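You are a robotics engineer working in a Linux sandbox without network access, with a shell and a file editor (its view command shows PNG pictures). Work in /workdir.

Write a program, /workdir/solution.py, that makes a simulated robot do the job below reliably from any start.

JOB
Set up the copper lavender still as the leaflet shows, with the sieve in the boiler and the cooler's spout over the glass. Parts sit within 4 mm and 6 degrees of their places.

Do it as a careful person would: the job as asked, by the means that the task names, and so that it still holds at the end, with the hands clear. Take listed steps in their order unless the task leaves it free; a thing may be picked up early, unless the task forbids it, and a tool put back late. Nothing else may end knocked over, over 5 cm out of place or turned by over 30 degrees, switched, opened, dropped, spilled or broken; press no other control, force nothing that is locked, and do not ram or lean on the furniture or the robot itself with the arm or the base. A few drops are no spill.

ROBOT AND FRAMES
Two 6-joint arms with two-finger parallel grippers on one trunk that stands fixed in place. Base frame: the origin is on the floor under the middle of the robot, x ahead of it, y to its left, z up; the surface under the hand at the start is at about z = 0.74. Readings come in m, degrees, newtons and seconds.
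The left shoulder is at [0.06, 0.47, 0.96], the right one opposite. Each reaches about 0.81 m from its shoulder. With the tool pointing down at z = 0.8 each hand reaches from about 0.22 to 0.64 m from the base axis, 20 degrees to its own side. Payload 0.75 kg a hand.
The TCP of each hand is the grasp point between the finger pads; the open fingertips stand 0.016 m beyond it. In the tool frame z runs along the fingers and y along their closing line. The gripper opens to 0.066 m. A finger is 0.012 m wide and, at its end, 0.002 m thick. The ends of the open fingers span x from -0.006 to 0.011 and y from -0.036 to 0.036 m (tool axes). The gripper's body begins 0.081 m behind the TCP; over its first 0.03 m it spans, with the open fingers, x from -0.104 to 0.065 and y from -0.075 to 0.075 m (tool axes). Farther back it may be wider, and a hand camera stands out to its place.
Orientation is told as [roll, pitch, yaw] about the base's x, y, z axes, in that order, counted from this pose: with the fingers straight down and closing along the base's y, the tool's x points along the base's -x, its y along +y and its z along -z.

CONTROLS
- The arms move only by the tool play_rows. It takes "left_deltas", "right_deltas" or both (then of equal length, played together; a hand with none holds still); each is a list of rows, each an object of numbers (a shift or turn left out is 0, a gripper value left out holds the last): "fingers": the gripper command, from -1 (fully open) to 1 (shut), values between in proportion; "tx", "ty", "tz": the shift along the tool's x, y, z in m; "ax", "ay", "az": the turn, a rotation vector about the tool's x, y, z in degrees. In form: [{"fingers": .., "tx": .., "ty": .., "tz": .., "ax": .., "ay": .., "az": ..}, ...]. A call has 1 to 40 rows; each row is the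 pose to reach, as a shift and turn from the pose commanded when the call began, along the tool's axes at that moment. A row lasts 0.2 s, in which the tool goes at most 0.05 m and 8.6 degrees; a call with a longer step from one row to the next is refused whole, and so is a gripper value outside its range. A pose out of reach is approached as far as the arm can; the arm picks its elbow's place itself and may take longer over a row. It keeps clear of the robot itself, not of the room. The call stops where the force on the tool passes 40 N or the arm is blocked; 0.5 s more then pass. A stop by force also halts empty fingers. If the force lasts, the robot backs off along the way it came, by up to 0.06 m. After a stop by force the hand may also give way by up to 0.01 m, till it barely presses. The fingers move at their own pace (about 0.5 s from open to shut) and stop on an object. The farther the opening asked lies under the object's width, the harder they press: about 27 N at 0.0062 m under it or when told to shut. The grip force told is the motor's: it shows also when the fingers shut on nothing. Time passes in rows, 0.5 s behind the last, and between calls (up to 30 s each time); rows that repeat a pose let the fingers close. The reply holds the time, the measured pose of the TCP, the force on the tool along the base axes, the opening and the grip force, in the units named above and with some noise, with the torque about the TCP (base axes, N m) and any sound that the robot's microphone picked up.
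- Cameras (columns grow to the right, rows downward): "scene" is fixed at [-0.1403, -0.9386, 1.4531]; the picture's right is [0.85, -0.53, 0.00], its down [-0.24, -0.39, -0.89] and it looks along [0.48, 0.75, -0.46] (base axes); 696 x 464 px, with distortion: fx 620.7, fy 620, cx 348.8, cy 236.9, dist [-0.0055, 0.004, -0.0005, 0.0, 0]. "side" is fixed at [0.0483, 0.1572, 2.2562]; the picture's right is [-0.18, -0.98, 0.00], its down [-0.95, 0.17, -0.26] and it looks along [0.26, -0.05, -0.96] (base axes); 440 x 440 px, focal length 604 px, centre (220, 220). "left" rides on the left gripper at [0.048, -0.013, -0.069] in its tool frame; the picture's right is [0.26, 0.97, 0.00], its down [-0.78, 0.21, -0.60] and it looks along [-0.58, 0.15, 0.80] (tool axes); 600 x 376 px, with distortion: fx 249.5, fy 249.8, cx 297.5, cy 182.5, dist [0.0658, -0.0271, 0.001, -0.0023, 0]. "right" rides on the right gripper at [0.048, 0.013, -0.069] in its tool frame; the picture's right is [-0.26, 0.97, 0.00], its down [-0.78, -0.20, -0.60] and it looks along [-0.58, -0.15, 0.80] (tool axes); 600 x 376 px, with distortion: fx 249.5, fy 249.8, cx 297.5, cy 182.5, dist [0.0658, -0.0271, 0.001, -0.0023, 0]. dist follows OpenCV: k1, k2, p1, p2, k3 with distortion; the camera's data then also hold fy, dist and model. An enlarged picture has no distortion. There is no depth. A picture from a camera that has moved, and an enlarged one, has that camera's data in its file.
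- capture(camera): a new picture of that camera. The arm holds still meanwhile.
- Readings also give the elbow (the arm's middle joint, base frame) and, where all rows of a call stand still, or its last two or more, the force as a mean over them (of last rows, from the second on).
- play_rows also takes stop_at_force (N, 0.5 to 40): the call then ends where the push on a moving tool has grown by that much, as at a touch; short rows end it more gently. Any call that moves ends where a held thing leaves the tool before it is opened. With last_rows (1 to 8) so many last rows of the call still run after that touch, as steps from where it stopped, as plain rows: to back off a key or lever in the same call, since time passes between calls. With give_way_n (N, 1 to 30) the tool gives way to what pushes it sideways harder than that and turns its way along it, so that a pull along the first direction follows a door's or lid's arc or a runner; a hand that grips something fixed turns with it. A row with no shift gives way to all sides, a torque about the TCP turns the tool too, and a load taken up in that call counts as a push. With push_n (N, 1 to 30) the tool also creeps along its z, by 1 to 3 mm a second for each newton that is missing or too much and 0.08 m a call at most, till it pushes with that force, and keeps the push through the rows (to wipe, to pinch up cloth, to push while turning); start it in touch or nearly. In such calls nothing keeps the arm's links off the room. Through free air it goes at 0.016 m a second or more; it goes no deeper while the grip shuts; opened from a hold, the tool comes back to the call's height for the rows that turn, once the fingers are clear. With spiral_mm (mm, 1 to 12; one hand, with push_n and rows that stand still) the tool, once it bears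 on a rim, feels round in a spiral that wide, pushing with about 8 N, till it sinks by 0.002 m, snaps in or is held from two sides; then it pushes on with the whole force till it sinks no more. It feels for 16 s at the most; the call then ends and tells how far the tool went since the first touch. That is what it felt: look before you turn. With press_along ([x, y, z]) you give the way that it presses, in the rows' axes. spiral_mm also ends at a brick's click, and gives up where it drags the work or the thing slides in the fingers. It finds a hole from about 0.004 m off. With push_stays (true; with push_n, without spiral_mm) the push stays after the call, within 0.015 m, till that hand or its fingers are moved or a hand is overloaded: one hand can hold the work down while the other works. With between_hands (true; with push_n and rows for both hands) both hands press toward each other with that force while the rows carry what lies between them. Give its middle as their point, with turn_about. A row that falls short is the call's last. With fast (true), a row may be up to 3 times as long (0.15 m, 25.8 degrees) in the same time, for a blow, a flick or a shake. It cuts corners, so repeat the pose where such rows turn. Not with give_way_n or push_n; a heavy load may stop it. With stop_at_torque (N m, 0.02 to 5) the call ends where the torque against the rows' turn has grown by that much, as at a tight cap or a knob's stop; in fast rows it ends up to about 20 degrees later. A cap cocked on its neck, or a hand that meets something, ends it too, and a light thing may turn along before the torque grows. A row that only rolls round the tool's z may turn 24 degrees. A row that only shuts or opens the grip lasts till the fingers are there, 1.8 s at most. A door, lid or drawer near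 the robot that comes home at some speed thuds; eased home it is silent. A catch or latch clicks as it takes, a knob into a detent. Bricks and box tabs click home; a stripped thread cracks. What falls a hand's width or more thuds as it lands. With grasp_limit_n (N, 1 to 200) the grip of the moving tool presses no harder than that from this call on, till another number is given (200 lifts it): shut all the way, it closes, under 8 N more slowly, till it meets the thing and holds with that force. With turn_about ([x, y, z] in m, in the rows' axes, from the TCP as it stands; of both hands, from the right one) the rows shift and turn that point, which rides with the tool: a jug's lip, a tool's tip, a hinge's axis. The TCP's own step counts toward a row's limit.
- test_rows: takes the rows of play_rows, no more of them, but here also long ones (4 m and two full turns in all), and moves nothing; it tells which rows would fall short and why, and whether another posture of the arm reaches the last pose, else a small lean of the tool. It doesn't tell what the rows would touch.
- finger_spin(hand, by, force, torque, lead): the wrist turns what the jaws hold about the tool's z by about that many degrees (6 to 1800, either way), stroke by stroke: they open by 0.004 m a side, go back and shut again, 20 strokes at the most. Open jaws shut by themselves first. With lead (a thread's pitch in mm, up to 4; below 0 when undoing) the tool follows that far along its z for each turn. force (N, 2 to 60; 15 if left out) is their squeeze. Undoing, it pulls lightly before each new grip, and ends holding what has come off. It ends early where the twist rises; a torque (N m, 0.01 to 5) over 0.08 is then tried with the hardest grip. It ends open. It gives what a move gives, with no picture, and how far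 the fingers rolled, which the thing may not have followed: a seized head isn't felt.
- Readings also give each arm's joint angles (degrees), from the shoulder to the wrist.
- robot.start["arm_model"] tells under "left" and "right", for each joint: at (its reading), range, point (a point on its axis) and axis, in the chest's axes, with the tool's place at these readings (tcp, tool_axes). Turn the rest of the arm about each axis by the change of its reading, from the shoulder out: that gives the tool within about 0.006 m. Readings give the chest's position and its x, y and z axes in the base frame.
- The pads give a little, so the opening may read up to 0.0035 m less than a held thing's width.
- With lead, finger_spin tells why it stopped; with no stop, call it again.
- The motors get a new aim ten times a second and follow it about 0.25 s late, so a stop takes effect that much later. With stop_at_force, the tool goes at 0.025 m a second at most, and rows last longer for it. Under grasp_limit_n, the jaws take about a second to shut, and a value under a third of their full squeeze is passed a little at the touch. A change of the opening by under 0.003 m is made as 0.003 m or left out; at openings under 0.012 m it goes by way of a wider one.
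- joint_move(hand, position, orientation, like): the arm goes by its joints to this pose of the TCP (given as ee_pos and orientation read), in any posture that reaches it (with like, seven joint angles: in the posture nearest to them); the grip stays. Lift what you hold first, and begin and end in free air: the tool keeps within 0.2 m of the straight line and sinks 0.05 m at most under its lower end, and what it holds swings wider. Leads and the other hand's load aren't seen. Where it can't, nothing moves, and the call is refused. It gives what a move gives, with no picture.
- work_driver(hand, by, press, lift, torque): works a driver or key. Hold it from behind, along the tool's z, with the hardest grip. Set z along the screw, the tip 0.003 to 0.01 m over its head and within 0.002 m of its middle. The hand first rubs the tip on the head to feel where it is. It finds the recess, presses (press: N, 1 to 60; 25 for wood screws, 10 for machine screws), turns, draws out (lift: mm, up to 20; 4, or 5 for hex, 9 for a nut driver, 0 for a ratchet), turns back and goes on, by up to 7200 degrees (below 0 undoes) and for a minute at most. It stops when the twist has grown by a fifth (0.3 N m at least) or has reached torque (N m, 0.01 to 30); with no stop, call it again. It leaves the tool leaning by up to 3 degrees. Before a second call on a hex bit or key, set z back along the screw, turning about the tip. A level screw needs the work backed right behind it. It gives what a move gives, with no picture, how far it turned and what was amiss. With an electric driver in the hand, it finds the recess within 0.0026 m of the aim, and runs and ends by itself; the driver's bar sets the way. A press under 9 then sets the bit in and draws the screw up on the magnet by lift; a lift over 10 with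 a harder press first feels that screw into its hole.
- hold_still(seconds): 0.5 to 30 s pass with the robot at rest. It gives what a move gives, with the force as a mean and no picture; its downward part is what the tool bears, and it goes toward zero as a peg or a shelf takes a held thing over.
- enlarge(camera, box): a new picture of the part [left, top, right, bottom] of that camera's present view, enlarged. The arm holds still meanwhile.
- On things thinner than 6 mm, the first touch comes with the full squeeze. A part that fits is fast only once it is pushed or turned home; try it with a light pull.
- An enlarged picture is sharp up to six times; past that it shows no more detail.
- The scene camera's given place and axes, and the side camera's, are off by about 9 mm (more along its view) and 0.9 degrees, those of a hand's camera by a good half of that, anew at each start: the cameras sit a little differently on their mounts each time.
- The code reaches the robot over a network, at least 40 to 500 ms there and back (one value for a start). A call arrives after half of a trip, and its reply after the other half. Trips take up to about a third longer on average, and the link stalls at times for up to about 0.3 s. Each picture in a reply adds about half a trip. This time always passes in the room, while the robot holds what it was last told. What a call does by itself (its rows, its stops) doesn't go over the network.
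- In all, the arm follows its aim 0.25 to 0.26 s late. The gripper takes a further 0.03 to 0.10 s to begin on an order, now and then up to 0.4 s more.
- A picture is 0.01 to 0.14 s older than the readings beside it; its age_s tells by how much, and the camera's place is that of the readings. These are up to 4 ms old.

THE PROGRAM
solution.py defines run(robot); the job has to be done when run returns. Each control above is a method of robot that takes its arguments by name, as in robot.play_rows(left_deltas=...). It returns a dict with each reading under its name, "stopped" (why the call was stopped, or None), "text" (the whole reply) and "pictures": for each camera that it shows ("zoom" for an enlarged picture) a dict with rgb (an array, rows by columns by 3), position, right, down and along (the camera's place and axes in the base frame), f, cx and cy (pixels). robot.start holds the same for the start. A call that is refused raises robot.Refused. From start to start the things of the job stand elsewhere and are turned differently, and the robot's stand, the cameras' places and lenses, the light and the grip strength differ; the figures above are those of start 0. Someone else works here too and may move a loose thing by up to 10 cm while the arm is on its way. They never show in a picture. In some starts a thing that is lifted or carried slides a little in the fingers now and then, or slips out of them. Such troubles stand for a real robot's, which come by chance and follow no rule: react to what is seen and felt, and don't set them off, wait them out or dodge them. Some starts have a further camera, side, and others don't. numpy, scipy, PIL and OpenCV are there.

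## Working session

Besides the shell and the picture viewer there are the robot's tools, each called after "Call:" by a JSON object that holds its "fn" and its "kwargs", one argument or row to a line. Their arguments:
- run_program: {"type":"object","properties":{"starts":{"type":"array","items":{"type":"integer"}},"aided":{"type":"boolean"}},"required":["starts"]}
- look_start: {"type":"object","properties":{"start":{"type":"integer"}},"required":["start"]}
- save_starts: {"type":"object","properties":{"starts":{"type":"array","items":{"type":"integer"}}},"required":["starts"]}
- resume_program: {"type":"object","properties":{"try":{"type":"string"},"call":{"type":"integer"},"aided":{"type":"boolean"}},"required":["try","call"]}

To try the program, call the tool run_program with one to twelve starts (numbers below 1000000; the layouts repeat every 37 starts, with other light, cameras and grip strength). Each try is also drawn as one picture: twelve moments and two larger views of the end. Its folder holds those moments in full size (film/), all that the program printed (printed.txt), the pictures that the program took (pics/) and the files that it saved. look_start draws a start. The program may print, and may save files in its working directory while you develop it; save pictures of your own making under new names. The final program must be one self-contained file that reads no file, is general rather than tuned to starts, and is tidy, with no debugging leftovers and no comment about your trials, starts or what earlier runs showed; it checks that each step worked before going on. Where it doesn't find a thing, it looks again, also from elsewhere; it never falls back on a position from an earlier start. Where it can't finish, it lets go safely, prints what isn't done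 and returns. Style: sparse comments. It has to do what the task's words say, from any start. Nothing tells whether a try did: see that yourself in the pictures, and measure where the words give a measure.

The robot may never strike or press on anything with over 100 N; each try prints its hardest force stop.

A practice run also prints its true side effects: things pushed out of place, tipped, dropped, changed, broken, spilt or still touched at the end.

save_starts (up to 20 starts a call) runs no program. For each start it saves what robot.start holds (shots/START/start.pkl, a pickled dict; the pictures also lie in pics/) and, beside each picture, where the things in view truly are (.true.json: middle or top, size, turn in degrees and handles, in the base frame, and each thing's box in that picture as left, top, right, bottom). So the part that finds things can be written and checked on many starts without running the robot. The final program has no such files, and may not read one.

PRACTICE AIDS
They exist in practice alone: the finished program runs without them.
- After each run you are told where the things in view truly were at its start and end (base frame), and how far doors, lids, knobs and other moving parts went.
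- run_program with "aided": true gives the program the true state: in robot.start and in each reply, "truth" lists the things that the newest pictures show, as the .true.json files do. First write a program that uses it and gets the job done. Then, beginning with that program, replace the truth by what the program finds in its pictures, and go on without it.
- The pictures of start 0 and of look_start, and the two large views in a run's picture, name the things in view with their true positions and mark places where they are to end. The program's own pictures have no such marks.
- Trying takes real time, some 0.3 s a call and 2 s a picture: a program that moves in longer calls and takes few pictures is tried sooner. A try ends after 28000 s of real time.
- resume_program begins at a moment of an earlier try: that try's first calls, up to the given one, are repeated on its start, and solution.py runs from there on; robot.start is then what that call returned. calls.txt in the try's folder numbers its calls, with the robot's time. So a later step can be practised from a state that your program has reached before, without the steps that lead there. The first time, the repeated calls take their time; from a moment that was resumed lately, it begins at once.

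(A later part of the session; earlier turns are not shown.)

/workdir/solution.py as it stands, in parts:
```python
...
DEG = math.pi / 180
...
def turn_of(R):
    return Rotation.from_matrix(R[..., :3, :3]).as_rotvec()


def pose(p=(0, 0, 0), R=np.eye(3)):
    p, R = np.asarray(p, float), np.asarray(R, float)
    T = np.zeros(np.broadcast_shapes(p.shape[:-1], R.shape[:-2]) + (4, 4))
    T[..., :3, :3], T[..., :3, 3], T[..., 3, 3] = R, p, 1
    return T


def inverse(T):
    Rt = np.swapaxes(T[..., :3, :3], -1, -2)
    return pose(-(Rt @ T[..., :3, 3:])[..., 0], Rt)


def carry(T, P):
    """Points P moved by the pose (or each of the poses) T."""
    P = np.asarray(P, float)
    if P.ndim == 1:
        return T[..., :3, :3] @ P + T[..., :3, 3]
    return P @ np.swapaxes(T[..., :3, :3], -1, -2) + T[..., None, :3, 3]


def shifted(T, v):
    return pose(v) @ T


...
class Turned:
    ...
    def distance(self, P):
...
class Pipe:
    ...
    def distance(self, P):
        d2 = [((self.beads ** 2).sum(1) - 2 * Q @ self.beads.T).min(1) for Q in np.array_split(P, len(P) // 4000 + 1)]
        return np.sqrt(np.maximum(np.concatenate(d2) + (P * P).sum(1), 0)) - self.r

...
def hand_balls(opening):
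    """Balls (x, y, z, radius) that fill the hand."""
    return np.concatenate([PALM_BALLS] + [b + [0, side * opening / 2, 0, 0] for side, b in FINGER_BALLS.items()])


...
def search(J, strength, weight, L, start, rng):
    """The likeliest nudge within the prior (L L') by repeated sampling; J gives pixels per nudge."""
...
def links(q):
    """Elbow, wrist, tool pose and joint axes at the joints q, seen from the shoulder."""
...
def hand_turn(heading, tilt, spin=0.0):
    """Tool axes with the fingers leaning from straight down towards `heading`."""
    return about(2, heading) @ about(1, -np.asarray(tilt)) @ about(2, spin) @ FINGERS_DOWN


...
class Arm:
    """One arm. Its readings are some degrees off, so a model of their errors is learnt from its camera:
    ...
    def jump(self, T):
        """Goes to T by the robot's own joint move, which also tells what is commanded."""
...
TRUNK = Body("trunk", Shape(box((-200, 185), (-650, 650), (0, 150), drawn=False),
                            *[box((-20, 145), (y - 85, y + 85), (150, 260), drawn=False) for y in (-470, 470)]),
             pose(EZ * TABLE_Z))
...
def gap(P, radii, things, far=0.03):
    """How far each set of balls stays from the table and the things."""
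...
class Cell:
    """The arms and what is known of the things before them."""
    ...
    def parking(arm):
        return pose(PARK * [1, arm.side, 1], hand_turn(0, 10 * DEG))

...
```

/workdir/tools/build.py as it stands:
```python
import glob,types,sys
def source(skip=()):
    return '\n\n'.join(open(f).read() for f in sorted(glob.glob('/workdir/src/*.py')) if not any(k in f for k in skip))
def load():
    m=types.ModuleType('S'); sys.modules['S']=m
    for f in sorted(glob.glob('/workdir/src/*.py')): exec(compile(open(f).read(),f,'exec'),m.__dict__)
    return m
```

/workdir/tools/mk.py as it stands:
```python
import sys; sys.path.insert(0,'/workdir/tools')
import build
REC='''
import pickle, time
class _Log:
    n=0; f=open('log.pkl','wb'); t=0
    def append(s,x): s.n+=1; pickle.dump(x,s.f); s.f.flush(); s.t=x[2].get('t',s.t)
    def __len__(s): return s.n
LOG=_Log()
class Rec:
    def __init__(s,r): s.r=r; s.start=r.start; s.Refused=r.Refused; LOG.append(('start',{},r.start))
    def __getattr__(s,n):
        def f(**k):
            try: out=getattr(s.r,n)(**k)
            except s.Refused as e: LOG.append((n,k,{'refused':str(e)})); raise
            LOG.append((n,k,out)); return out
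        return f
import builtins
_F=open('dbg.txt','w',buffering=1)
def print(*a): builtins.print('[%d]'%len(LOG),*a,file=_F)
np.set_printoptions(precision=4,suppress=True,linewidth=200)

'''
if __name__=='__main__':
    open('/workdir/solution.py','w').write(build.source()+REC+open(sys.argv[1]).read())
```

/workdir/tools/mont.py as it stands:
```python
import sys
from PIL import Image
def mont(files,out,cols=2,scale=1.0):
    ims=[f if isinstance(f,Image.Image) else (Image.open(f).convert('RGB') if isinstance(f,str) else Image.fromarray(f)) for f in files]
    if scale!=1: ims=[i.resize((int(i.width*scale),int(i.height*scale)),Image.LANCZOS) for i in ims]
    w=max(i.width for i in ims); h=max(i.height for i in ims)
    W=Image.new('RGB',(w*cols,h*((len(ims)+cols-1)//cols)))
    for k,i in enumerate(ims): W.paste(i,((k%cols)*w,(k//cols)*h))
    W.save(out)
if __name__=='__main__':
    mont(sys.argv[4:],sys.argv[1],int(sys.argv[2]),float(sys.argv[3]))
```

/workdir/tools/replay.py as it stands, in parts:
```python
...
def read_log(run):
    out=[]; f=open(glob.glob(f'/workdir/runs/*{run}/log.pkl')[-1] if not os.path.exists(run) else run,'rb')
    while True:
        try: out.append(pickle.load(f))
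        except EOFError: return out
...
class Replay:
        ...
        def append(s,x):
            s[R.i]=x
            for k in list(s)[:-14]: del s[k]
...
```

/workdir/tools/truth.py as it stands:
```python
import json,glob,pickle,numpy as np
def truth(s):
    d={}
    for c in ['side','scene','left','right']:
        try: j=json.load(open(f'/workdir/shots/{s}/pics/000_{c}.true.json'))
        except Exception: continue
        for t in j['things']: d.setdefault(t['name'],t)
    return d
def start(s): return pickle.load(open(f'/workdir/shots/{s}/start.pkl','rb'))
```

```bash
cd /workdir/tools; export OMP_NUM_THREADS=1 OPENBLAS_NUM_THREADS=1; cat > o1.py <<'E'
from replay import *
L=read_log('/workdir/runs/020_start221/log.pkl')
am=L[0][2]['arm_model']['right']; print({k:am[k] for k in ('range',)})
for i in (136,137,150,162,163,164,172,182):
    n,k,r=L[i]; t=r.get('text',r.get('refused'))
    print(i,n,len(k.get('right_deltas',[])),r.get('right_joint angles'),r.get('right_ee_pos'),[l[:420] for l in t.split('\n') if 'reach' in l or 'way' in l])
# joint use in all recent runs
rows=[]
for d in sorted(glob.glob('/workdir/runs/01[6-9]_*')+glob.glob('/workdir/runs/020_*')):
    f=open(d+'/log.pkl','rb')
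    while True:
        try: n,k,r=pickle.load(f)
        except EOFError: break
        if n=='play_rows' and 'text' in r:
            h='left' if 'left_deltas' in k else 'right'; rows.append((d[-12:],h,r[h+'_joint angles'],r[h+'_ee_pos'],'out of reach' in r['text']))
pickle.dump(rows,open('/workdir/view/use.pkl','wb'))
Q=np.array([r[2] for r in rows]); bad=np.array([r[4] for r in rows]); print(Q.min(0),Q.max(0),bad.sum(),set(r[0] for r in rows if r[4]))
for i in np.argsort(-Q[:,3])[:60:3]: print(rows[i])
E
python o1.py
```

```text
{'range': [[-175.0, 175.0], [-104.0, 70.0], [0.0, 0.0], [2.0, 178.0], [-175.0, 175.0], [-105.0, 126.0], [-175.0, 175.0]]}
136 play_rows 40 [-20.1, -16.2, 0.0, 149.3, 26.2, 37.8, 139.6] [0.2975, -0.4994, 0.8717] []
137 play_rows 7 [-19.7, -5.4, 0.0, 152.8, 38.0, 25.4, 126.4] [0.2969, -0.4988, 0.8233] ["right hand out of reach, approached as far as the arm can: row 4 (row 4: the arm would meet the robot's body; short by 0.005 m and 0.0 degrees)"]
150 play_rows 25 [-19.1, -4.9, 0.0, 152.7, 38.3, 25.3, 126.4] [0.2977, -0.4962, 0.8216] ["right hand out of reach, approached as far as the arm can: row 24 (row 24: the arm would meet the robot's body; short by 0.003 m and 0.0 degrees)"]
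162 play_rows 7 [-18.4, -1.3, 0.0, 152.5, 41.2, 22.7, 123.8] [0.2994, -0.4963, 0.8091] ["right hand out of reach, approached as far as the arm can: row 3 (row 3: the arm would meet the robot's body; short by 0.017 m and 1.0 degrees)"]
163 joint_move 0 None None ['it found no way there; nothing moved']
164 joint_move 0 None None ['it found no way there; nothing moved']
172 play_rows 30 [-19.5, -4.9, 0.0, 152.6, 38.6, 25.2, 125.5] [0.2987, -0.4981, 0.8221] ["right hand out of reach, approached as far as the arm can: row 27 (row 27: the arm would meet the robot's body; short by 0.004 m and 0.0 degrees)"]
182 play_rows 26 [-19.4, -4.7, 0.0, 152.6, 38.0, 25.3, 126.5] [0.2976, -0.4977, 0.8211] ["right hand out of reach, approached as far as the arm can: row 23 (row 23: the arm would meet the robot's body; short by 0.006 m and 0.0 degrees)"]
[ -65.3  -44.8    0.    25.4 -127.4    9.  -170.1] [105.2  64.9   0.  153.  142.6 110.1 157.6] 15 {'020_start221'}
('020_start221', 'right', [-19.5, -6.2, 0.0, 153.0, 37.5, 25.7, 126.8], [0.2966, -0.4978, 0.8254], True)
('020_start221', 'right', [-19.6, -5.3, 0.0, 152.9, 37.8, 25.4, 126.4], [0.2964, -0.4985, 0.8223], True)
('020_start221', 'right', [-19.3, -5.5, 0.0, 152.7, 37.4, 26.0, 127.8], [0.2961, -0.4965, 0.8235], True)
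('020_start221', 'right', [-19.4, -5.0, 0.0, 152.7, 37.8, 25.6, 127.0], [0.2968, -0.4971, 0.8218], True)
('020_start221', 'right', [-19.4, -4.7, 0.0, 152.6, 38.0, 25.3, 126.5], [0.2976, -0.4977, 0.8211], True)
('020_start221', 'right', [-19.2, -4.3, 0.0, 152.4, 38.0, 24.7, 126.6], [0.2988, -0.4989, 0.82], False)
('020_start221', 'right', [-19.5, -13.5, 0.0, 150.0, 27.9, 34.9, 137.9], [0.2978, -0.4973, 0.8595], False)
('020_start221', 'right', [-20.1, -16.2, 0.0, 149.3, 26.2, 37.8, 139.6], [0.2975, -0.4994, 0.8717], False)
('/018_start73', 'right', [11.7, 9.2, 0.0, 146.2, 50.3, 16.7, 117.4], [0.3233, -0.3705, 0.7848], False)
('/018_start73', 'right', [12.6, 14.1, 0.0, 145.2, 61.6, 13.8, 106.4], [0.3278, -0.3671, 0.7663], False)
('020_start221', 'right', [-24.8, -28.5, 0.0, 142.1, 18.5, 60.0, -26.3], [0.2738, -0.5081, 0.9419], False)
('020_start221', 'right', [-24.6, -29.0, 0.0, 142.0, 18.2, 60.2, -25.7], [0.2738, -0.5082, 0.9439], False)
('020_start221', 'right', [-24.7, -28.8, 0.0, 141.9, 18.0, 60.2, -26.0], [0.2737, -0.5093, 0.9435], False)
('020_start221', 'right', [-24.8, -28.7, 0.0, 141.8, 18.1, 60.2, -25.7], [0.2741, -0.5099, 0.9435], False)
('020_start221', 'right', [-24.7, -28.9, 0.0, 141.7, 18.0, 60.2, -26.0], [0.2742, -0.5095, 0.9442], False)
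('s/016_start2', 'left', [32.7, -22.3, 0.0, 141.6, -22.8, 41.9, 33.9], [0.3173, 0.3665, 0.9332], False)
('/018_start73', 'right', [-25.9, -29.7, 0.0, 141.1, 18.3, 62.4, -28.6], [0.2711, -0.5108, 0.9508], False)
('/017_start13', 'left', [30.4, -20.8, 0.0, 140.8, 19.5, 40.8, 24.6], [0.2779, 0.2916, 0.9293], False)
('019_start110', 'right', [-25.6, -26.4, 0.0, 140.4, 18.7, 60.8, -32.7], [0.279, -0.5126, 0.9425], False)
('/017_start22', 'left', [21.8, -1.7, 0.0, 139.9, 74.8, 30.8, -90.9], [0.3433, 0.2502, 0.8923], False)
```

```bash
cd /workdir/tools; cp ../solution.py ../bak/solution_020_dev.py; cat > x7.py <<'E'
def run(robot):
    rng=np.random.default_rng(1); out=[]
    for name in ('right','left'):
        arm=Arm(robot,name); arm.jump(pose([0.4,0.47*arm.side,1.0],hand_turn(0,10*DEG)))
        n=0
        while n<(700 if name=='right' else 200):
            q=rng.uniform([-60,-45,95,-100,10,-165],[85,50,164,100,100,165])*DEG
            if arm.side>0: q[0]=-q[0]
            T=links(q)[2]; W=shifted(T,arm.shoulder)
            if T[2,2]>0.1 or not 0.75<W[2,3]<1.1 or W[0,3]<0.2: continue
            b=hand_balls(0.06); g=gap(carry(W[None],b[:,:3])+[0,0,0],b[:,3],[TRUNK],far=0.08)[0]
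            d=(TRUNK.shape.distance(carry(inverse(TRUNK.T)@W,b[:,:3]),0.2)-b[:,3]).min()
            if d<-0.03 or (d>0.06 and q[2]<135*DEG): continue
            rows=[]
            for M in links(arm.q+np.outer(np.linspace(0.2,1,5),q-arm.q))[2]:
                D=inverse(arm.command)@M; rows.append(dict(zip(("tx","ty","tz","ax","ay","az"),np.r_[D[:3,3],turn_of(D)/DEG].tolist())))
            n+=1
            try: out.append((name,q,robot.test_rows(**{name+'_deltas':rows})['text']))
            except robot.Refused as e: out.append((name,q,'refused '+str(e)))
        arm.jump(Cell.parking(arm))
    pickle.dump(out,open('probe.pkl','wb'))
E
python mk.py x7.py
```

```text
(no output)
```

Call:
{"fn": "run_program", "kwargs": {
  "starts": [0],
  "aided": true
}}

```text
start 0: the program ran to its end; ended at 80 s after 904 calls; force stops 0; side effects: none; picture: runs/021_start0/film.png
truly, at the start (base frame, m): spirit burner middle [0.444, 0.043, 0.769], turned -78.0 degrees; boiler middle [0.645, 0.255, 0.784], turned -90.0 degrees; sieve middle [0.363, 0.164, 0.757], turned -142.0 degrees; column middle [0.64, 0.16, 0.775], turned 109.0 degrees; onion head middle [0.532, 0.291, 0.782], turned 179.0 degrees; cooler middle [0.647, -0.21, 0.788], turned -90.0 degrees; cooling coil middle [0.562, -0.248, 0.799], turned 35.0 degrees; swan neck middle [0.598, -0.31, 0.802], turned -180.0 degrees; thermometer middle [0.443, -0.141, 0.765], turned -46.0 degrees; collecting glass middle [0.47, -0.296, 0.776], turned -168.0 degrees; still stand middle [0.56, -0.02, 0.795], turned -90.0 degrees; lavender still board middle [0.55, -0.02, 0.772], turned -90.0 degrees
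truly, at the end (base frame, m): spirit burner middle [0.444, 0.043, 0.769], turned -78.0 degrees; boiler middle [0.645, 0.255, 0.784], turned -90.0 degrees; sieve middle [0.363, 0.164, 0.757], turned -142.0 degrees; column middle [0.64, 0.16, 0.775], turned 109.0 degrees; onion head middle [0.532, 0.291, 0.782], turned 179.0 degrees; cooler middle [0.647, -0.21, 0.788], turned -90.0 degrees; cooling coil middle [0.562, -0.248, 0.799], turned 35.0 degrees; swan neck middle [0.598, -0.31, 0.802], turned -180.0 degrees; thermometer middle [0.443, -0.141, 0.765], turned -46.0 degrees; collecting glass middle [0.47, -0.296, 0.776], turned -168.0 degrees
```

```bash
cd /workdir/tools; export OMP_NUM_THREADS=1 OPENBLAS_NUM_THREADS=1; cp ../bak/solution_020_dev.py ../solution.py; cat > o2.py <<'E'
from dev import *
import re
D=pickle.load(open('/workdir/runs/021_start0/probe.pkl','rb'))
print(collections.Counter(re.sub(r'[-0-9.]+','N',d[2])[:150] for d in D).most_common(6))
bad=np.array(['short' in d[2] and 'row 5' in d[2] for d in D]); Q=np.array([d[1] for d in D])
sh=np.array([[.06,.47 if d[0]=='left' else -.47,.96] for d in D]); W=shifted(links(Q)[2],sh); b=hand_balls(.066)
P=carry(W,b[:,:3]); dist=(TRUNK.shape.distance(carry(inverse(TRUNK.T),P.reshape(-1,3)),.2).reshape(P.shape[:2])-b[:,3]).min(1)
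for lo in np.arange(-.03,.1,.01):
    m=(dist>=lo)&(dist<lo+.01); print('%.2f'%lo,m.sum(),bad[m].sum())
for i in np.nonzero(bad&(dist>0.005))[0][:25]: print((Q[i]/DEG).round(),W[i,:3,3].round(2),'%.3f'%dist[i],re.search(r'row 5[^\n]*',D[i][2]).group(0)[:90])
q=np.array([-19.7,-5.4,152.8,38,25.4,126.4])*DEG; P=carry(shifted(links(q)[2],[.06,-.47,.96]),b[:,:3]); print((TRUNK.shape.distance(carry(inverse(TRUNK.T),P),.2)-b[:,3]).min())
E
python o2.py
```

```text
[('every row is in reach', 769), ('right hand would fall short: row N (row N: joint N at its end (N is at the shoulder); short by N m and N degrees; another posture of the arm reaches t', 57), ('right hand would fall short: row N, N (row N: joint N at its end (N is at the shoulder); short by N m and N degrees; another posture of the arm reache', 24), ('left hand would fall short: row N (row N: joint N at its end (N is at the shoulder); short by N m and N degrees; another posture of the arm reaches th', 15), ("right hand would fall short: row N (row N: the arm would meet the robot's body; short by N m and N degrees; no clear posture reaches the last pose fro", 11), ("right hand would fall short: row N (row N: the arm can't take that pose from this posture; short by N m and N degrees; another posture of the arm reac", 8)]
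-0.03 52 14
-0.02 52 9
-0.01 96 11
0.00 79 6
0.01 98 8
0.02 103 11
0.03 102 17
0.04 118 11
0.05 100 4
0.06 30 2
0.07 31 1
0.08 21 3
0.09 9 0
[-55. -27. 142.  14.  24. 149.] [ 0.26 -0.72  0.98] 0.041 row 5 (row 5: joint 6 at its end (1 is at the shoulder); short by 0.005 m and 14.0 degrees
[-49. -32. 147.  41.  27. 108.] [ 0.3  -0.65  0.98] 0.029 row 5 (row 5: joint 6 at its end (1 is at the shoulder); short by 0.007 m and 27.0 degrees
[ 49. -11. 147. -91.  96. -96.] [ 0.34 -0.45  1.06] 0.025 row 5 (row 5: the arm can't take that pose from this posture; short by 0.013 m and 77.0 de
[   7.   31.  140.  -92.   53. -104.] [ 0.35 -0.6   0.77] 0.027 row 5 (row 5: the arm can't take that pose from this posture; short by 0.017 m and 128.0 d
[-10.  44. 134.  80.  93. 132.] [ 0.32 -0.32  0.84] 0.032 row 5 (row 5: the arm can't take that pose from this posture; short by 0.008 m and 122.0 d
[  20.   -8.  140.  -55.   52. -164.] [ 0.36 -0.5   0.91] 0.067 row 5 (row 5: joint 6 at its end (1 is at the shoulder); short by 0.003 m and 18.0 degrees
[-57. -36. 131.  18.  85. 150.] [ 0.21 -0.58  1.02] 0.050 row 5 (row 5: joint 6 at its end (1 is at the shoulder); short by 0.004 m and 33.0 degrees
[ 24. -23. 147. -78.  11. -97.] [ 0.39 -0.36  0.97] 0.045 row 5 (row 5: joint 6 at its end (1 is at the shoulder); short by 0.004 m and 12.0 degrees
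[  39.   -7.  138.  -26.   21. -165.] [ 0.35 -0.28  0.9 ] 0.035 row 5 (row 5: joint 6 at its end (1 is at the shoulder); short by 0.003 m and 9.0 degrees;
[  18.   -8.  150.  -83.   27. -106.] [ 0.38 -0.46  0.88] 0.020 row 5 (row 5: joint 6 at its end (1 is at the shoulder); short by 0.008 m and 44.0 degrees
[ 74.  13. 113. -51.  36. -93.] [ 0.27 -0.06  0.9 ] 0.015 row 5 (row 5: joint 6 at its end (1 is at the shoulder); short by 0.022 m and 55.0 degrees
[-34.  28. 124.  40.  72. 128.] [ 0.32 -0.5   0.81] 0.028 row 5 (row 5: joint 6 at its end (1 is at the shoulder); short by 0.009 m and 85.0 degrees
[   5.   -7.  149.  -91.   68. -136.] [ 0.33 -0.63  0.97] 0.033 row 5 (row 5: the arm can't take that pose from this posture; short by 0.002 m and 77.0 de
[ 24.  -8. 146.  61.  19. 164.] [ 0.33 -0.29  0.88] 0.025 row 5 (row 5: joint 6 at its end (1 is at the shoulder); short by 0.002 m and 13.0 degrees
[  -0.  -10.  153.  -92.   89. -135.] [ 0.26 -0.67  1.03] 0.009 row 5 (row 5: joint 4 at its end (1 is at the shoulder); short by 0.006 m and 69.0 degrees
[  57.    7.  106.   -2.   96. -165.] [ 0.21 -0.24  0.96] 0.042 row 5 (row 5: joint 6 at its end (1 is at the shoulder); short by 0.005 m and 22.0 degrees
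[  38.    9.  126.  -35.   59. -131.] [ 0.35 -0.37  0.87] 0.034 row 5 (row 5: joint 6 at its end (1 is at the shoulder); short by 0.007 m and 60.0 degrees
[ 15.   9. 144.  93.  30. 157.] [ 0.34 -0.29  0.82] 0.031 row 5 (row 5: joint 6 at its end (1 is at the shoulder); short by 0.006 m and 28.0 degrees
[ 14. -30. 149.  85.  39. 151.] [ 0.31 -0.28  1.02] 0.030 row 5 (row 5: joint 6 at its end (1 is at the shoulder); short by 0.001 m and 25.0 degrees
[-32.  42. 124.  66.  73.  96.] [ 0.37 -0.46  0.78] 0.050 row 5 (row 5: joint 6 at its end (1 is at the shoulder); short by 0.014 m and 132.0 degree
[  61.   12.  113.   22.   18. -158.] [ 0.28 -0.03  0.91] 0.040 row 5 (row 5: joint 6 at its end (1 is at the shoulder); short by 0.006 m and 15.0 degrees
[ -3.   0. 145.  61.  22. 131.] [ 0.37 -0.42  0.84] 0.026 row 5 (row 5: joint 6 at its end (1 is at the shoulder); short by 0.006 m and 39.0 degrees
[ -12.   32.  126.  -52.   80. -157.] [ 0.24 -0.67  0.83] 0.036 row 5 (row 5: joint 6 at its end (1 is at the shoulder); short by 0.009 m and 54.0 degrees
[  1.   5. 144.  62.  40. 145.] [ 0.32 -0.35  0.83] 0.012 row 5 (row 5: joint 6 at its end (1 is at the shoulder); short by 0.007 m and 46.0 degrees
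[   6.   14.  142.  -98.   86. -101.] [ 0.36 -0.64  0.96] 0.037 row 5 (row 5: joint 4 at its end (1 is at the shoulder); short by 0.007 m and 76.0 degrees
-0.017289935498186207
```

```bash
cd /workdir; wc -l src/*.py; cat src/e_cell.py
```

```text
   332 src/a_geom.py
   167 src/b_shapes.py
   263 src/c_vision.py
   137 src/c_wfind.py
   292 src/d_arm.py
   255 src/e_cell.py
   205 src/f_locate.py
   228 src/g_plan.py
   200 src/h_handle.py
   134 src/i_job.py
  2213 total
# ---------------------------------------------------------------- the work cell

PARK = np.array([0.33, 0.5, 1.12])
WORK_AREA = np.array([0.57, -0.05, 0.78])
EASIER = np.array([0, 0, 4, 0, 0, 0]) * DEG
UNSEEN = Body("unseen", Shape(box((200, 900), (-900, 900), (0, 125), drawn=False)), pose(EZ * TABLE_Z))
TRUNK = Body("trunk", Shape(box((-200, 185), (-650, 650), (0, 150), drawn=False),
                            *[box((-20, 145), (y - 85, y + 85), (150, 260), drawn=False) for y in (-470, 470)]),
             pose(EZ * TABLE_Z))
LOST, SURE, CALIBRATED = 0.17, 0.33, 0.54


def gap(P, radii, things, far=0.03):
    """How far each set of balls stays from the table and the things."""
    out = np.minimum((P[..., 2] - radii).min(-1) - TABLE_Z, far)
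    flat, r = P.reshape(-1, 3), np.broadcast_to(radii, P.shape[:2]).ravel()
    for body in things:
        corners = carry(body.world(), np.c_[tuple(grid(*zip(body.shape.low, body.shape.high)))])
        near = np.nonzero(flat[:, 2] - r < corners[:, 2].max() + far)[0]
        for k in (1, 0):
            near = near[(flat[near, k] + r[near] > corners[:, k].min() - far)
                        & (flat[near, k] - r[near] < corners[:, k].max() + far)]
        if len(near):
            d = body.shape.distance(carry(inverse(body.world()), flat[near]), far + r[near].max()) - r[near]
            np.minimum.at(out, near // P.shape[1], d)
    return out


def arm_gap(arm, Q, opening, things, load=None):
    """How far the forearm, the hand and its load (points in tool axes) stay from things at the joints Q."""
    if len(Q) > 300:
        return np.concatenate([arm_gap(arm, q, opening, things, load) for q in np.array_split(Q, 2)])
    balls = hand_balls(opening)
    if load is not None:
        balls = np.r_[balls, np.c_[load, np.zeros(len(load))]]
    elbow, wrist = links(Q)[:2]
    forearm = arm.shoulder + elbow[:, None] + (wrist - elbow)[:, None] * np.linspace(0, 0.85, 5)[:, None]
    return gap(np.concatenate([carry(arm.place(Q), balls[:, :3]), forearm], 1), np.r_[balls[:, 3], [0.04] * 5], things)


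SEEN, KEEP = [], False  #dbg
class Cell:
    """The arms and what is known of the things before them."""

    def __init__(self, robot):
        self.arms = [Arm(robot, "right"), Arm(robot, "left")]
        self.rng = np.random.default_rng(0)
        self.board = self.stand = self.sought = None
        self.parts, self.looked = {}, []
        self.busy, self.witness = self.arms[0], None

    def other(self, arm):
        return self.arms[arm is self.arms[0]]

    def in_the_way(self, arm):
        """The limbs of the other arm, while both are out."""
        return self.other(arm).limbs() if self.witness else []

    def things(self, but=()):
        known = [self.board, self.stand, *self.parts.values()]
        return [b for b in known if b is not None and b not in but]

    def obstacles(self, but=()):
        """The things, the robot's trunk, the leaflet's easels, and the room that parts not yet found may take up."""
        easels = [Body("easels", EASELS, self.board.T)] if self.board else []
        unknown = [self.sought or UNSEEN] if len(self.parts) < len(KIT) else []
        return self.things(but) + [TRUNK] + easels + unknown

    # -- moving through free air

    def route(self, arm, goal, margin):
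        """Joint rows to the tool pose `goal`, rising on the way no more than needed; None if there is no way."""
        things = self.obstacles([arm.held]) + self.in_the_way(arm)
        load = None if arm.held is None else carry(arm.held.T, arm.held.shape.skin(0.01))
        ends, vias = [(arm.tool.T, arm.q), (goal, arm.joints(goal))], []
        last = ends[1][1]
        if not np.isfinite(strain(last + EASIER)) or arm_gap(arm, last[None], arm.opening, things, load) < 0:
            return None
        for T, q in ends:
            inward = unit((arm.shoulder - T[:3, 3]) * [1, 1, 0])
            rise, back = grid([0.025, 0.05, 0.08, 0.12, 0.17, 0.23], [0, 0.5, 1.2])
            steps = np.outer(rise, EZ) + np.outer(rise * back, inward)
            steps = np.r_[steps, -np.outer([0.03, 0.06, 0.1], T[:3, 2])]
            Q = arm.joints(shifted(T, steps))
            easy = np.isfinite(strain(Q + EASIER)) & (np.abs(Q - q).max(1) < 1.2)
            start = arm_gap(arm, q[None], arm.opening, things, load)[0]
            way = q + (Q - q)[:, None] * np.linspace(0.2, 1, 5)[:, None]
            clear = arm_gap(arm, way.reshape(-1, 6), arm.opening, things, load).reshape(-1, 5)
            ok = easy & (clear.min(1) > min(margin, start) - 0.002) & (clear[:, -1] > margin)
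            vias.append([(0, q)] * int(start > 0.6 * margin) + list(zip(norm(steps)[ok], Q[ok])))
        pairs = sorted(((la + lb, a, b) for la, a in vias[0] for lb, b in vias[1]), key=lambda p: p[0])
        for _, a, b in pairs[:40] + pairs[40::6]:
            n = int(np.abs(b - a).max() / (3 * DEG)) + 2
            clear = arm_gap(arm, a + np.outer(np.linspace(0, 1, n), b - a), arm.opening, things, load)
            if clear.min() > min(margin, clear[0], clear[-1]) - 0.002:
                return self.timed(arm, [arm.q, a, b, last])
        return None

    @staticmethod
    def timed(arm, corners):
        rows = []
        for a, b in zip(corners, corners[1:]):
            way = norm(np.diff(links(a + np.outer(np.linspace(0, 1, 6), b - a))[2][:, :3, 3], axis=0)).sum()
            seconds = max(way / (0.14 if arm.held else 0.2), np.abs(b - a).max() / (28 * DEG))
            if seconds > 0:
                rows.append(a + np.outer(eased(int(seconds / 0.2) + 2), b - a))
        return np.concatenate(rows)

    def drive(self, arm, goal):
        for margin in (0.025, 0.012):
            Q = self.route(arm, goal, margin)
            if Q is not None:
                return arm.follow(Q)
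        raise Trouble(f"the {arm.name} arm finds no free way")

    def travel(self, arm, goal):
        self.engage(arm)
        self.drive(arm, goal)

    @staticmethod
    def parking(arm):
        return pose(PARK * [1, arm.side, 1], hand_turn(0, 10 * DEG))

    def engage(self, arm):
        """Only one arm is out at a time, except that the other may watch what it holds."""
        if self.witness and not arm.held:
            self.drive(self.witness, self.parking(self.witness))
            self.witness = None
        if self.busy is not arm:
            self.drive(self.busy, self.parking(self.busy))
        self.busy = arm

    # -- looking

    def vantages(self, arm, marks, distance, used=(), slant=28):
        """Tool poses that show the marks above the fingers, and their costs; new directions are cheaper."""
        target = marks.mean(0)
        to = target - arm.shoulder
        veer, tilt, spin = grid(np.arange(-90, 91, 22.5) * DEG, (slant + np.arange(-53, 28, 10)) * DEG,
                                np.array([-90, -45, 0, 45, 90]) * DEG)
        R = hand_turn(math.atan2(to[1], to[0]) + veer, tilt, spin - veer)
        sight = R @ arm.mount.T[:3, :3] @ unit([0, -0.42, 1])
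        T = pose(target - distance * sight - R @ arm.mount.T[:3, 3], R)
        Q = arm.joints(T)
        cost = 2 * strain(Q) + 0.25 * norm(Q - arm.q) + 3 * (angle(sight, -EZ) - slant * DEG) ** 2 + 5 * norm(to)
        live, limbs = np.isfinite(cost), self.in_the_way(arm)
        cost[live] += np.where(arm_gap(arm, Q[live], arm.opening, self.obstacles() + limbs) > 0.025, 0, np.inf)
        for earlier in used:
            cost += 3 * np.exp(-(angle(sight, earlier) / (25 * DEG)) ** 2)
        for mark in marks:
            cost += np.any([b.shape.blocks(carry(inverse(b.world()), target - distance * sight),
                                           carry(inverse(b.world()), mark))
                            for b in self.things([self.busy.held]) + limbs], 0)
        order = np.argsort(cost)[:min(30, np.isfinite(cost).sum())]
        return T[order], cost[order]

    def face(self, target, distance, used=(), arms=None):
        """Brings a hand's camera to look at the target. Returns that arm."""
        self.engage(self.busy)
        marks = target + np.array([(0, 0, 10), (20, 0, 0), (-10, 17, 0), (-10, -17, 0)]) * MM
        options = [(c + 0.6 * (arm is not self.busy), arm, T) for arm in arms or self.arms
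                   for T, c in zip(*self.vantages(arm, marks, distance, used))]
        for _, arm, T in sorted(options, key=lambda o: o[0]):
            Q = self.route(arm, T, 0.025)
            if Q is not None:
                self.engage(arm)
                arm.follow(Q)
                return arm
        raise Trouble("no camera can be brought to look there")

    def call_witness(self, marks):
        """Brings the idle arm to watch the marks from the side, if it can get there."""
        if self.witness:
            return
        arm = self.witness = self.other(self.busy)
        for T in self.vantages(arm, marks, 0.34, [self.busy.tool.T[:3, 2]], slant=55)[0]:
            Q = self.route(arm, T, 0.025)
            if Q is not None:
                return arm.follow(Q)
        self.witness = None

    def observe(self, arm, subjects=(), close_up=None):
        """Takes pictures, one enlarged about the point and radius of close_up, and fits the arm and all parts
        in sight to them. The subjects are sought more widely. Returns the pictures and the fitted edges."""
        lookers, views = [arm, self.witness] if self.witness else [arm], []
        loose, things = [b for b in subjects if b is not arm.held], self.things()
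        for looker in lookers:
            wide = looker.picture()
            for view in [wide] + (looker.close_up(wide, *close_up) if close_up else []):
                view.screens += self.in_the_way(looker)
                views.append(view)
        wides = [view for view in views if view.wide]
        in_sight = [b for b in self.parts.values() if any(view.faces(b) for view in wides)]
        free = [looker.tool for looker in lookers] + in_sight
        priors = [f.T for f in free]
        for looker, view in zip(lookers, wides):
            fit([view], self.things([arm.held]), [looker.tool] + loose, things, rounds=2, keep=False)
        if arm.held:
            fit(views, [arm.held], [arm.held], things, rounds=2, keep=False)
        guesses = [f.T for f in free]
        for f, T in zip(free, priors):
            f.T = T
        edges = fit(views, things, free, wide=False, rounds=2, guess=guesses)
        tool = arm.tool  #dbg
        print("witness", (difference(free[1].T, priors[1]) / UNITS).round(1), *["| %s %.2f/%d" % (b.name[:8], *agreement([e for e in edges if e.view.frame.parent is free[1]], b)) for b in things]) if self.witness else None  #dbg
        print(arm.name, "observe", (difference(tool.T, priors[0]) / UNITS).round(1), "sd", (np.sqrt(np.diag(tool.cov)) / UNITS).round(1), *["| %s %.2f/%d" % (b.name[:8], *agreement(edges, b)) + (" %s" % (difference(b.T, priors[free.index(b)], b.pivot) / UNITS).round(1) if b in subjects else "") for b in things if agreement(edges, b)[1] > 10])  #dbg
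        SEEN.append((views, edges) if KEEP else None)  #dbg
        for looker in lookers:
            looker.learn(looker.tool)
        for part in in_sight:
            part.cov = part.cov + part.play
            support, count = agreement(edges, part)
            if count > 30:
                part.misses = part.misses + 1 if support < LOST else 0
        return views, edges

    def find_stand(self, arm):
        """Finds the stand in the arm's picture. The first finding fixes where the board is taken to be."""
        used = []
        for attempt in range(5):
            target = WORK_AREA if self.stand is None else self.stand.centre()
            self.face(target, 0.45, used, [arm])
            if arm.mount_support < CALIBRATED:
                arm.calibrate()
            view = arm.picture()
            used.append(unit(target - view.eye()))
            if arm.mount_support < CALIBRATED and attempt < 2:
                continue
            x, y, yaw = grid(np.arange(-0.15, 0.15, 0.01), np.arange(-0.3, 0.3, 0.01), np.arange(-16, 17, 8) * DEG)
            guesses = pose(np.c_[x + target[0], y + target[1], 0 * x + TABLE_Z + 0.012], about(2, yaw))
            T, score = hunt([EdgeMap(view, 0.45)], STAND, guesses, [0.01, 0.006, 0.003], self.rng,
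                            weights=np.array([1, 1, 1.5, 0.6, 0.6, 1]), most=120)
            print(arm.name, "stand", T[0, :3, 3].round(3), score[:3].round(2))  #dbg
            first = self.stand is None
            if first:
                level = pose(np.r_[T[0, :2, 3], TABLE_Z + 0.012], about(2, math.atan2(T[0, 1, 0], T[0, 0, 0])))
                self.stand = Body("stand", STAND, level)
                self.board = Body("board", BOARD, level @ inverse(STAND_ON_BOARD))
            views = [view] + arm.close_up(view, carry(T[0], STAND.centre), 0.12)
            tool = arm.tool
            tool.T, tool.cov = self.stand.T @ inverse(T[0]) @ tool.T, spread(12, 2.5)
            support = agreement(fit(views, self.things(), [tool]), self.stand)[0]
            print("support", support)  #dbg
            if support > 0.3:
                return arm.learn(tool)
            arm.renew()
            if first:
                self.stand = self.board = None
        raise Trouble("the stand was not found")

    def start(self):
        for arm in self.arms:
            arm.jump(self.parking(arm))
        for arm in self.arms:
            self.find_stand(arm)
```

```bash
cd /workdir; cat src/g_plan.py
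```

```text
# ---------------------------------------------------------------- choosing grips

SET_DOWN_COST, ROLL_COST, DEAD_END_COST = 6.0, 0.25, 40.0
DROPS = [0.0, 0.003, 0.006, 0.009, 0.012, 0.015, 0.019]
AROUND = np.arange(0, 360, 10) * DEG


def wide_for(width):
    return np.minimum(FULL_OPENING, width + 0.028)


class Grips:
    """Ways to hold a part, as tool poses in its frame. The grips of one row differ only by a turn about
    the axis of a round part, so it can be picked by one of them and put down by another."""

    def __init__(self, rows):
        self.G, self.width, self.cost = map(np.array, zip(*rows))


def hand_room(shape, G, opening, back):
    balls = hand_balls(opening)
    batches = (carry(g, balls[:, :3] - EZ * back) for g in np.array_split(G, len(G) // 300 + 1))
    return np.concatenate([(shape.distance(P.reshape(-1, 3)).reshape(P.shape[:2]) - balls[:, 3]).min(1)
                           for P in batches])


@functools.lru_cache(maxsize=None)
def all_grips(kind):
    tilts, rows = np.arange(-170, 190, 5 if kind.round else 10) * DEG, []
    tilt, heading = grid(tilts, AROUND)
    for radius, middle, axis, reach, cost in kind.grips:
        width, base = 2 * radius * MM, pose(np.array(middle) * MM, swing(EZ, axis))
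        G = base @ pose(R=hand_turn(heading, tilt)) @ pose(-np.array([PAD_X, 0, reach]) * MM)
        G = G.reshape(len(tilts), -1, 4, 4) if kind.round else G[:, None]
        G = G[hand_room(kind.shape, G[:, 0], width + 0.002, 0) > 0]
        room = np.min([hand_room(kind.shape, G[:, 0], wide_for(width), back) for back in (0, 0.012, 0.03, 0.05)], 0)
        rows += [(g, width, cost + 2 * max(0, 1 - r / 0.005)) for g, r in zip(G, room) if r > 0.002]
    return Grips(rows)


def present_grip(arm):
    spins = pose(R=about(2, AROUND if arm.held.kind.round else [0]))
    return Grips([(spins @ inverse(arm.held.T), arm.opening + 0.001, 0.0)])


def tightness(clear):
    return np.where(clear > 0.0012, 5 * np.maximum(0, 1 - clear / 0.012) ** 2, np.inf)


def blindness(cell, arm, T):
    """From 0 to 1, how little of the still the camera shows above the fingers at the tool poses T."""
    still = [cell.stand] + [part for part in cell.parts.values() if part.seated]
    marks = np.concatenate([carry(b.world(), thinned(b.shape.skin(0.01), 0.025)) for b in still])
    Q = carry(inverse(T @ arm.mount.T), marks)
    x, y = np.moveaxis(Q[..., :2] / np.maximum(Q[..., 2:], 1e-3), -1, 0)
    shown = (np.abs(x) < 1.1) & (y > -0.68) & (y < -0.25)
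    return np.exp(-(shown * (0.2 / norm(Q)) ** 2).sum(1) / 12)


class Stop:
    """A place among the things where a part lies or may be put. At its seat, it may be let go `drop` above it."""

    def __init__(self, cell, part, T, things, is_seat=False, drop=0.0):
        self.cell, self.kind, self.T, self.things = cell, part.kind, T, things
        self.is_seat, self.drop = is_seat, drop
        self.extra = 500 * drop if is_seat else SET_DOWN_COST
        self.deep = carry(T, part.shape.corners)[:, 2].min() > TABLE_Z + 0.02 or part.kind is NECK
        self.lift = part.kind.clear + 0.015 if self.deep else 0.02
        self.onward, self.known = 0.0, {}

    def costs(self, arm, grips):
        """For each grip, what it costs the arm to pick or put down the part here, and the wrist's roll."""
        if (arm, grips) not in self.known:
            self.known[arm, grips] = [a.reshape(grips.G.shape[:2]) for a in self.work_out(arm, grips)]
        return self.known[arm, grips]

    def work_out(self, arm, grips):
        T = shifted(self.T, EZ * self.drop)
        tool, width = (T @ grips.G).reshape(-1, 4, 4), np.repeat(grips.width, grips.G.shape[1])
        cost = np.where(tool[:, 2, 2] < 0.15, 0.0, np.inf)
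        ways = [(0, 0, 1.0), (0.025, 0, 0.5), (0.055, 0, 0.3), (0, self.lift / 2, 0.5), (0, self.lift, 0.5)]
        joints = np.zeros((len(ways), len(tool), 6))
        for Q, (back, up, weight) in zip(joints, ways):
            live = np.isfinite(cost)
            if live.any():
                Q[live] = arm.joints(shifted(tool[live] @ pose(-EZ * back), EZ * up))
                cost[live] += weight * strain(Q[live]) + 3 * norm(Q[live] - joints[0, live]) ** 2
        for Q, (back, up, weight) in zip(joints, ways):
            opening = width if up else np.minimum(wide_for(width), width + 0.005 + (back / 3 if self.is_seat else 1))
            for w in np.unique(opening):
                live = np.isfinite(cost) & (opening == w)
                if live.any():
                    cost[live] += weight * tightness(arm_gap(arm, Q[live], w, self.things))
        live = np.isfinite(cost)
        if live.any():
            lever = norm((carry(T, self.kind.balance) - carry(tool[live], GRIP_POINT))[:, :2])
            cost[live] += (lever / 0.035) ** 2
            for q in arm.setbacks:
                cost[live] += 1.5 * np.exp(-(norm(joints[0, live] - q) / (25 * DEG)) ** 2)
            if self.deep:
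                cost[live] += 3 * blindness(self.cell, arm, shifted(tool[live], EZ * self.lift / 2))
        return cost, joints[0, :, 5]

    def least(self):
        grips = all_grips(self.kind)
        return min((self.costs(arm, grips)[0].min(1) + grips.cost).min() for arm in self.cell.arms)


class Hop:
    """The cheapest way to take a part to the stop `end`, from the stop `start` or else from where it is held.
    `total` counts the way onward too."""

    def __init__(self, arms, grips, start, end):
        self.total, self.start, self.end = np.inf, start, end
        for arm in arms:
            a, roll_a = start.costs(arm, grips) if start else (np.zeros((1, 1)), arm.q[None, 5:])
            b, roll_b = end.costs(arm, grips)
            for row in np.nonzero(np.isfinite(a.min(1) + b.min(1)))[0]:
                total = (np.add.outer(a[row], b[row]) + ROLL_COST * np.subtract.outer(roll_a[row], roll_b[row]) ** 2
                         + grips.cost[row] + end.extra + end.onward)
                i, j = np.unravel_index(total.argmin(), total.shape)
                if total[i, j] < self.total:
                    self.total, self.arm, self.width = total[i, j], arm, grips.width[row]
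                    self.grip, self.tool_at_end = grips.G[row, i], end.T @ grips.G[row, j]


def free_spots(cell, part):
    """Level places, clear of other things, that the arms reach easily."""
    x, y = grid(np.arange(-0.22, 0.13, 0.02), np.arange(-0.5, 0.5, 0.02))
    spots = carry(cell.board.T, np.c_[x, y, 0 * x])
    r = np.abs(part.shape.corners - part.shape.centre).max() + 0.008
    heights = np.array([ground(cell, spots + [dx, dy, 0]) for dx in (-r, r) for dy in (-r, r)])
    spots[:, 2] = heights[0]
    spots = spots[(np.ptp(heights, axis=0) == 0) & ~over_stand(cell, spots)]
    posts = [carry(cell.board.T, s.at) for s in BOARD.solids[1:]]
    marks = np.concatenate([carry(b.world(), b.shape.skin(0.01)) for b in cell.things([part, cell.board])] + [posts])
    room = cKDTree(marks[:, :2]).query(spots[:, :2])[0] - r
    reach = np.array([norm((spots - arm.shoulder)[:, :2]) for arm in cell.arms])
    chosen = []
    for wish in (np.abs(reach[0] - 0.45), np.abs(reach[1] - 0.45), reach.max(0) - 0.5):
        cost = 8 * wish + 2 * norm(spots - part.centre()) + 25 * np.maximum(0.07 - room, 0) + 100 * (room < 0.02)
        for _ in range(2):
            chosen.append(spots[cost.argmin()])
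            cost[norm(spots - chosen[-1]) < 0.08] += 10
    return thinned(np.array(chosen), 0.03)


def set_downs(cell, part, attitude):
    """Poses in which the part can be put down on the way, turned by `attitude` and any yaw."""
    upright = attitude[2, 2] == 1
    if part.kind is NECK and abs(attitude[2, 1]) < 0.8:
        return [cell.board.T @ NECK_ON_POSTS] * int(upright)
    turns = about(2, np.arange(0, 360, 360 if upright and part.kind.round else 60) * DEG) @ attitude
    return resting(cell, part.shape, free_spots(cell, part), turns)


def seat_of(cell, name, parts=None):
    """Where the part belongs, going by where its support is."""
    kind, parts = KIT[name], parts or cell.parts
    if kind is not NECK:
        support = cell.stand if kind.on == "stand" else parts[kind.on]
        return pose(carry(support.world(), kind.seat[:3, 3]), cell.stand.T[:3, :3] @ kind.seat[:3, :3])
    a = carry(parts["cooling coil"].world(), np.array([0, 0, 82.3]) * MM)
    b = carry(parts["onion head"].world(), np.array([0, 0, 48.2]) * MM)
    R = about(2, math.atan2(b[1] - a[1], b[0] - a[0]))
    return pose((a + b) / 2 - R @ np.array([67.5, 0, 19]) * MM, R)


def at_its_turn(cell, part):
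    """The part's seat, and the obstacles, as they will be once the parts before it are in place."""
    before = {}
    for name in list(KIT)[:list(KIT).index(part.name)]:
        before[name] = Part(name, seat_of(cell, name, before))
    rest = [b for b in cell.obstacles([part]) if b.name not in before]
    return seat_of(cell, part.name, before), rest + list(before.values())


def hemmed_in(cell, part):
    """Whether the growing still will make a loose part much harder to pick."""
    if norm((part.centre() - cell.stand.centre())[:2]) > 0.22:
        return False
    later = Stop(cell, part, part.T, at_its_turn(cell, part)[1]).least()
    return later > 5 and later > Stop(cell, part, part.T, cell.obstacles([part])).least() + 3


def plan_twist(cell, part):
    """A hop that turns the part in its seat without lifting it."""
    things = cell.obstacles([part])
    stops = [Stop(cell, part, T, things, True) for T in (part.T, pose(part.T[:3, 3], seat_of(cell, part.name)[:3, :3]))]
    for stop in stops:
        stop.lift = 0
    return Hop(cell.arms, all_grips(part.kind), *stops)


def plan(cell, part, aside=False, distrust=0.0):
    """The first hop of the cheapest way to bring the part to its seat, set down on the way if need be.
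    With `aside` it is to be set down in any case, where it can be fetched from at its turn.
    `distrust` is added to the cost of going straight to the seat."""
    now, every = cell.obstacles([part]), all_grips(part.kind)
    seat, things = at_its_turn(cell, part) if aside else (seat_of(cell, part.name), now)
    held = cell.busy.held is part
    here = None if held else Stop(cell, part, part.T, now)
    arms, grips = ([cell.busy], present_grip(cell.busy)) if held else (cell.arms, every)
    stops = [Stop(cell, part, seat, things, True, drop) for drop in DROPS[:None if part.kind is BURNER else 1]]
    hops = [] if aside else [Hop(arms, grips, here, stop) for stop in stops]
    for hop in hops:
        hop.total += distrust
    least = min([stop.least() + stop.extra for stop in stops] + [DEAD_END_COST])
    if least == DEAD_END_COST and not held:
        raise Trouble(f"the place of the {part.name} is out of reach")
    upside_down = part.world()[2, 2] < -0.3
    for attitude, worth_it in ((np.eye(3), least + SET_DOWN_COST),
                               (about(0, math.pi / 2), least + 2 * SET_DOWN_COST if upside_down else DEAD_END_COST),
                               (part.world()[:3, :3], 1e3)):
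        if min([hop.total for hop in hops] + [np.inf]) > worth_it:
            further = [Stop(cell, part, T, now + [b for b in things if aside and b not in now])
                       for T in set_downs(cell, part, attitude)]
            for stop in further:
                stop.onward = min([Hop(cell.arms, every, stop, s).total for s in stops] + [DEAD_END_COST])
                if held or stop.onward < DEAD_END_COST or attitude[2, 2] == 1:
                    hops.append(Hop(arms, grips, here, stop))
            stops += further
    best = min(hops, key=lambda hop: hop.total, default=None)
    if best is None or not np.isfinite(best.total):
        raise Trouble(f"no grip brings the {part.name} to its place")
    tilt = lambda T: "%.0f%s" % (angle(T[:3, 2], -EZ) / DEG, "u" if T[2, 0] < 0 else "o")  #dbg
    print("plan", part.name, "held" * held, best.arm.name, "seat" if best.end.is_seat else "set down %s tilt %.0f" % (best.end.T[:3, 3].round(2), angle(best.end.T[:3, 2], EZ) / DEG), "cost %.1f" % best.total, "width %.0f" % (best.width / MM), "tilts", tilt(part.world() @ best.grip), tilt(best.tool_at_end), "drop", best.end.drop, (best.arm.joints(part.world() @ best.grip) / DEG).round()[[2, 5]], (best.arm.joints(best.tool_at_end) / DEG).round()[[2, 5]])  #dbg
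    return best
```

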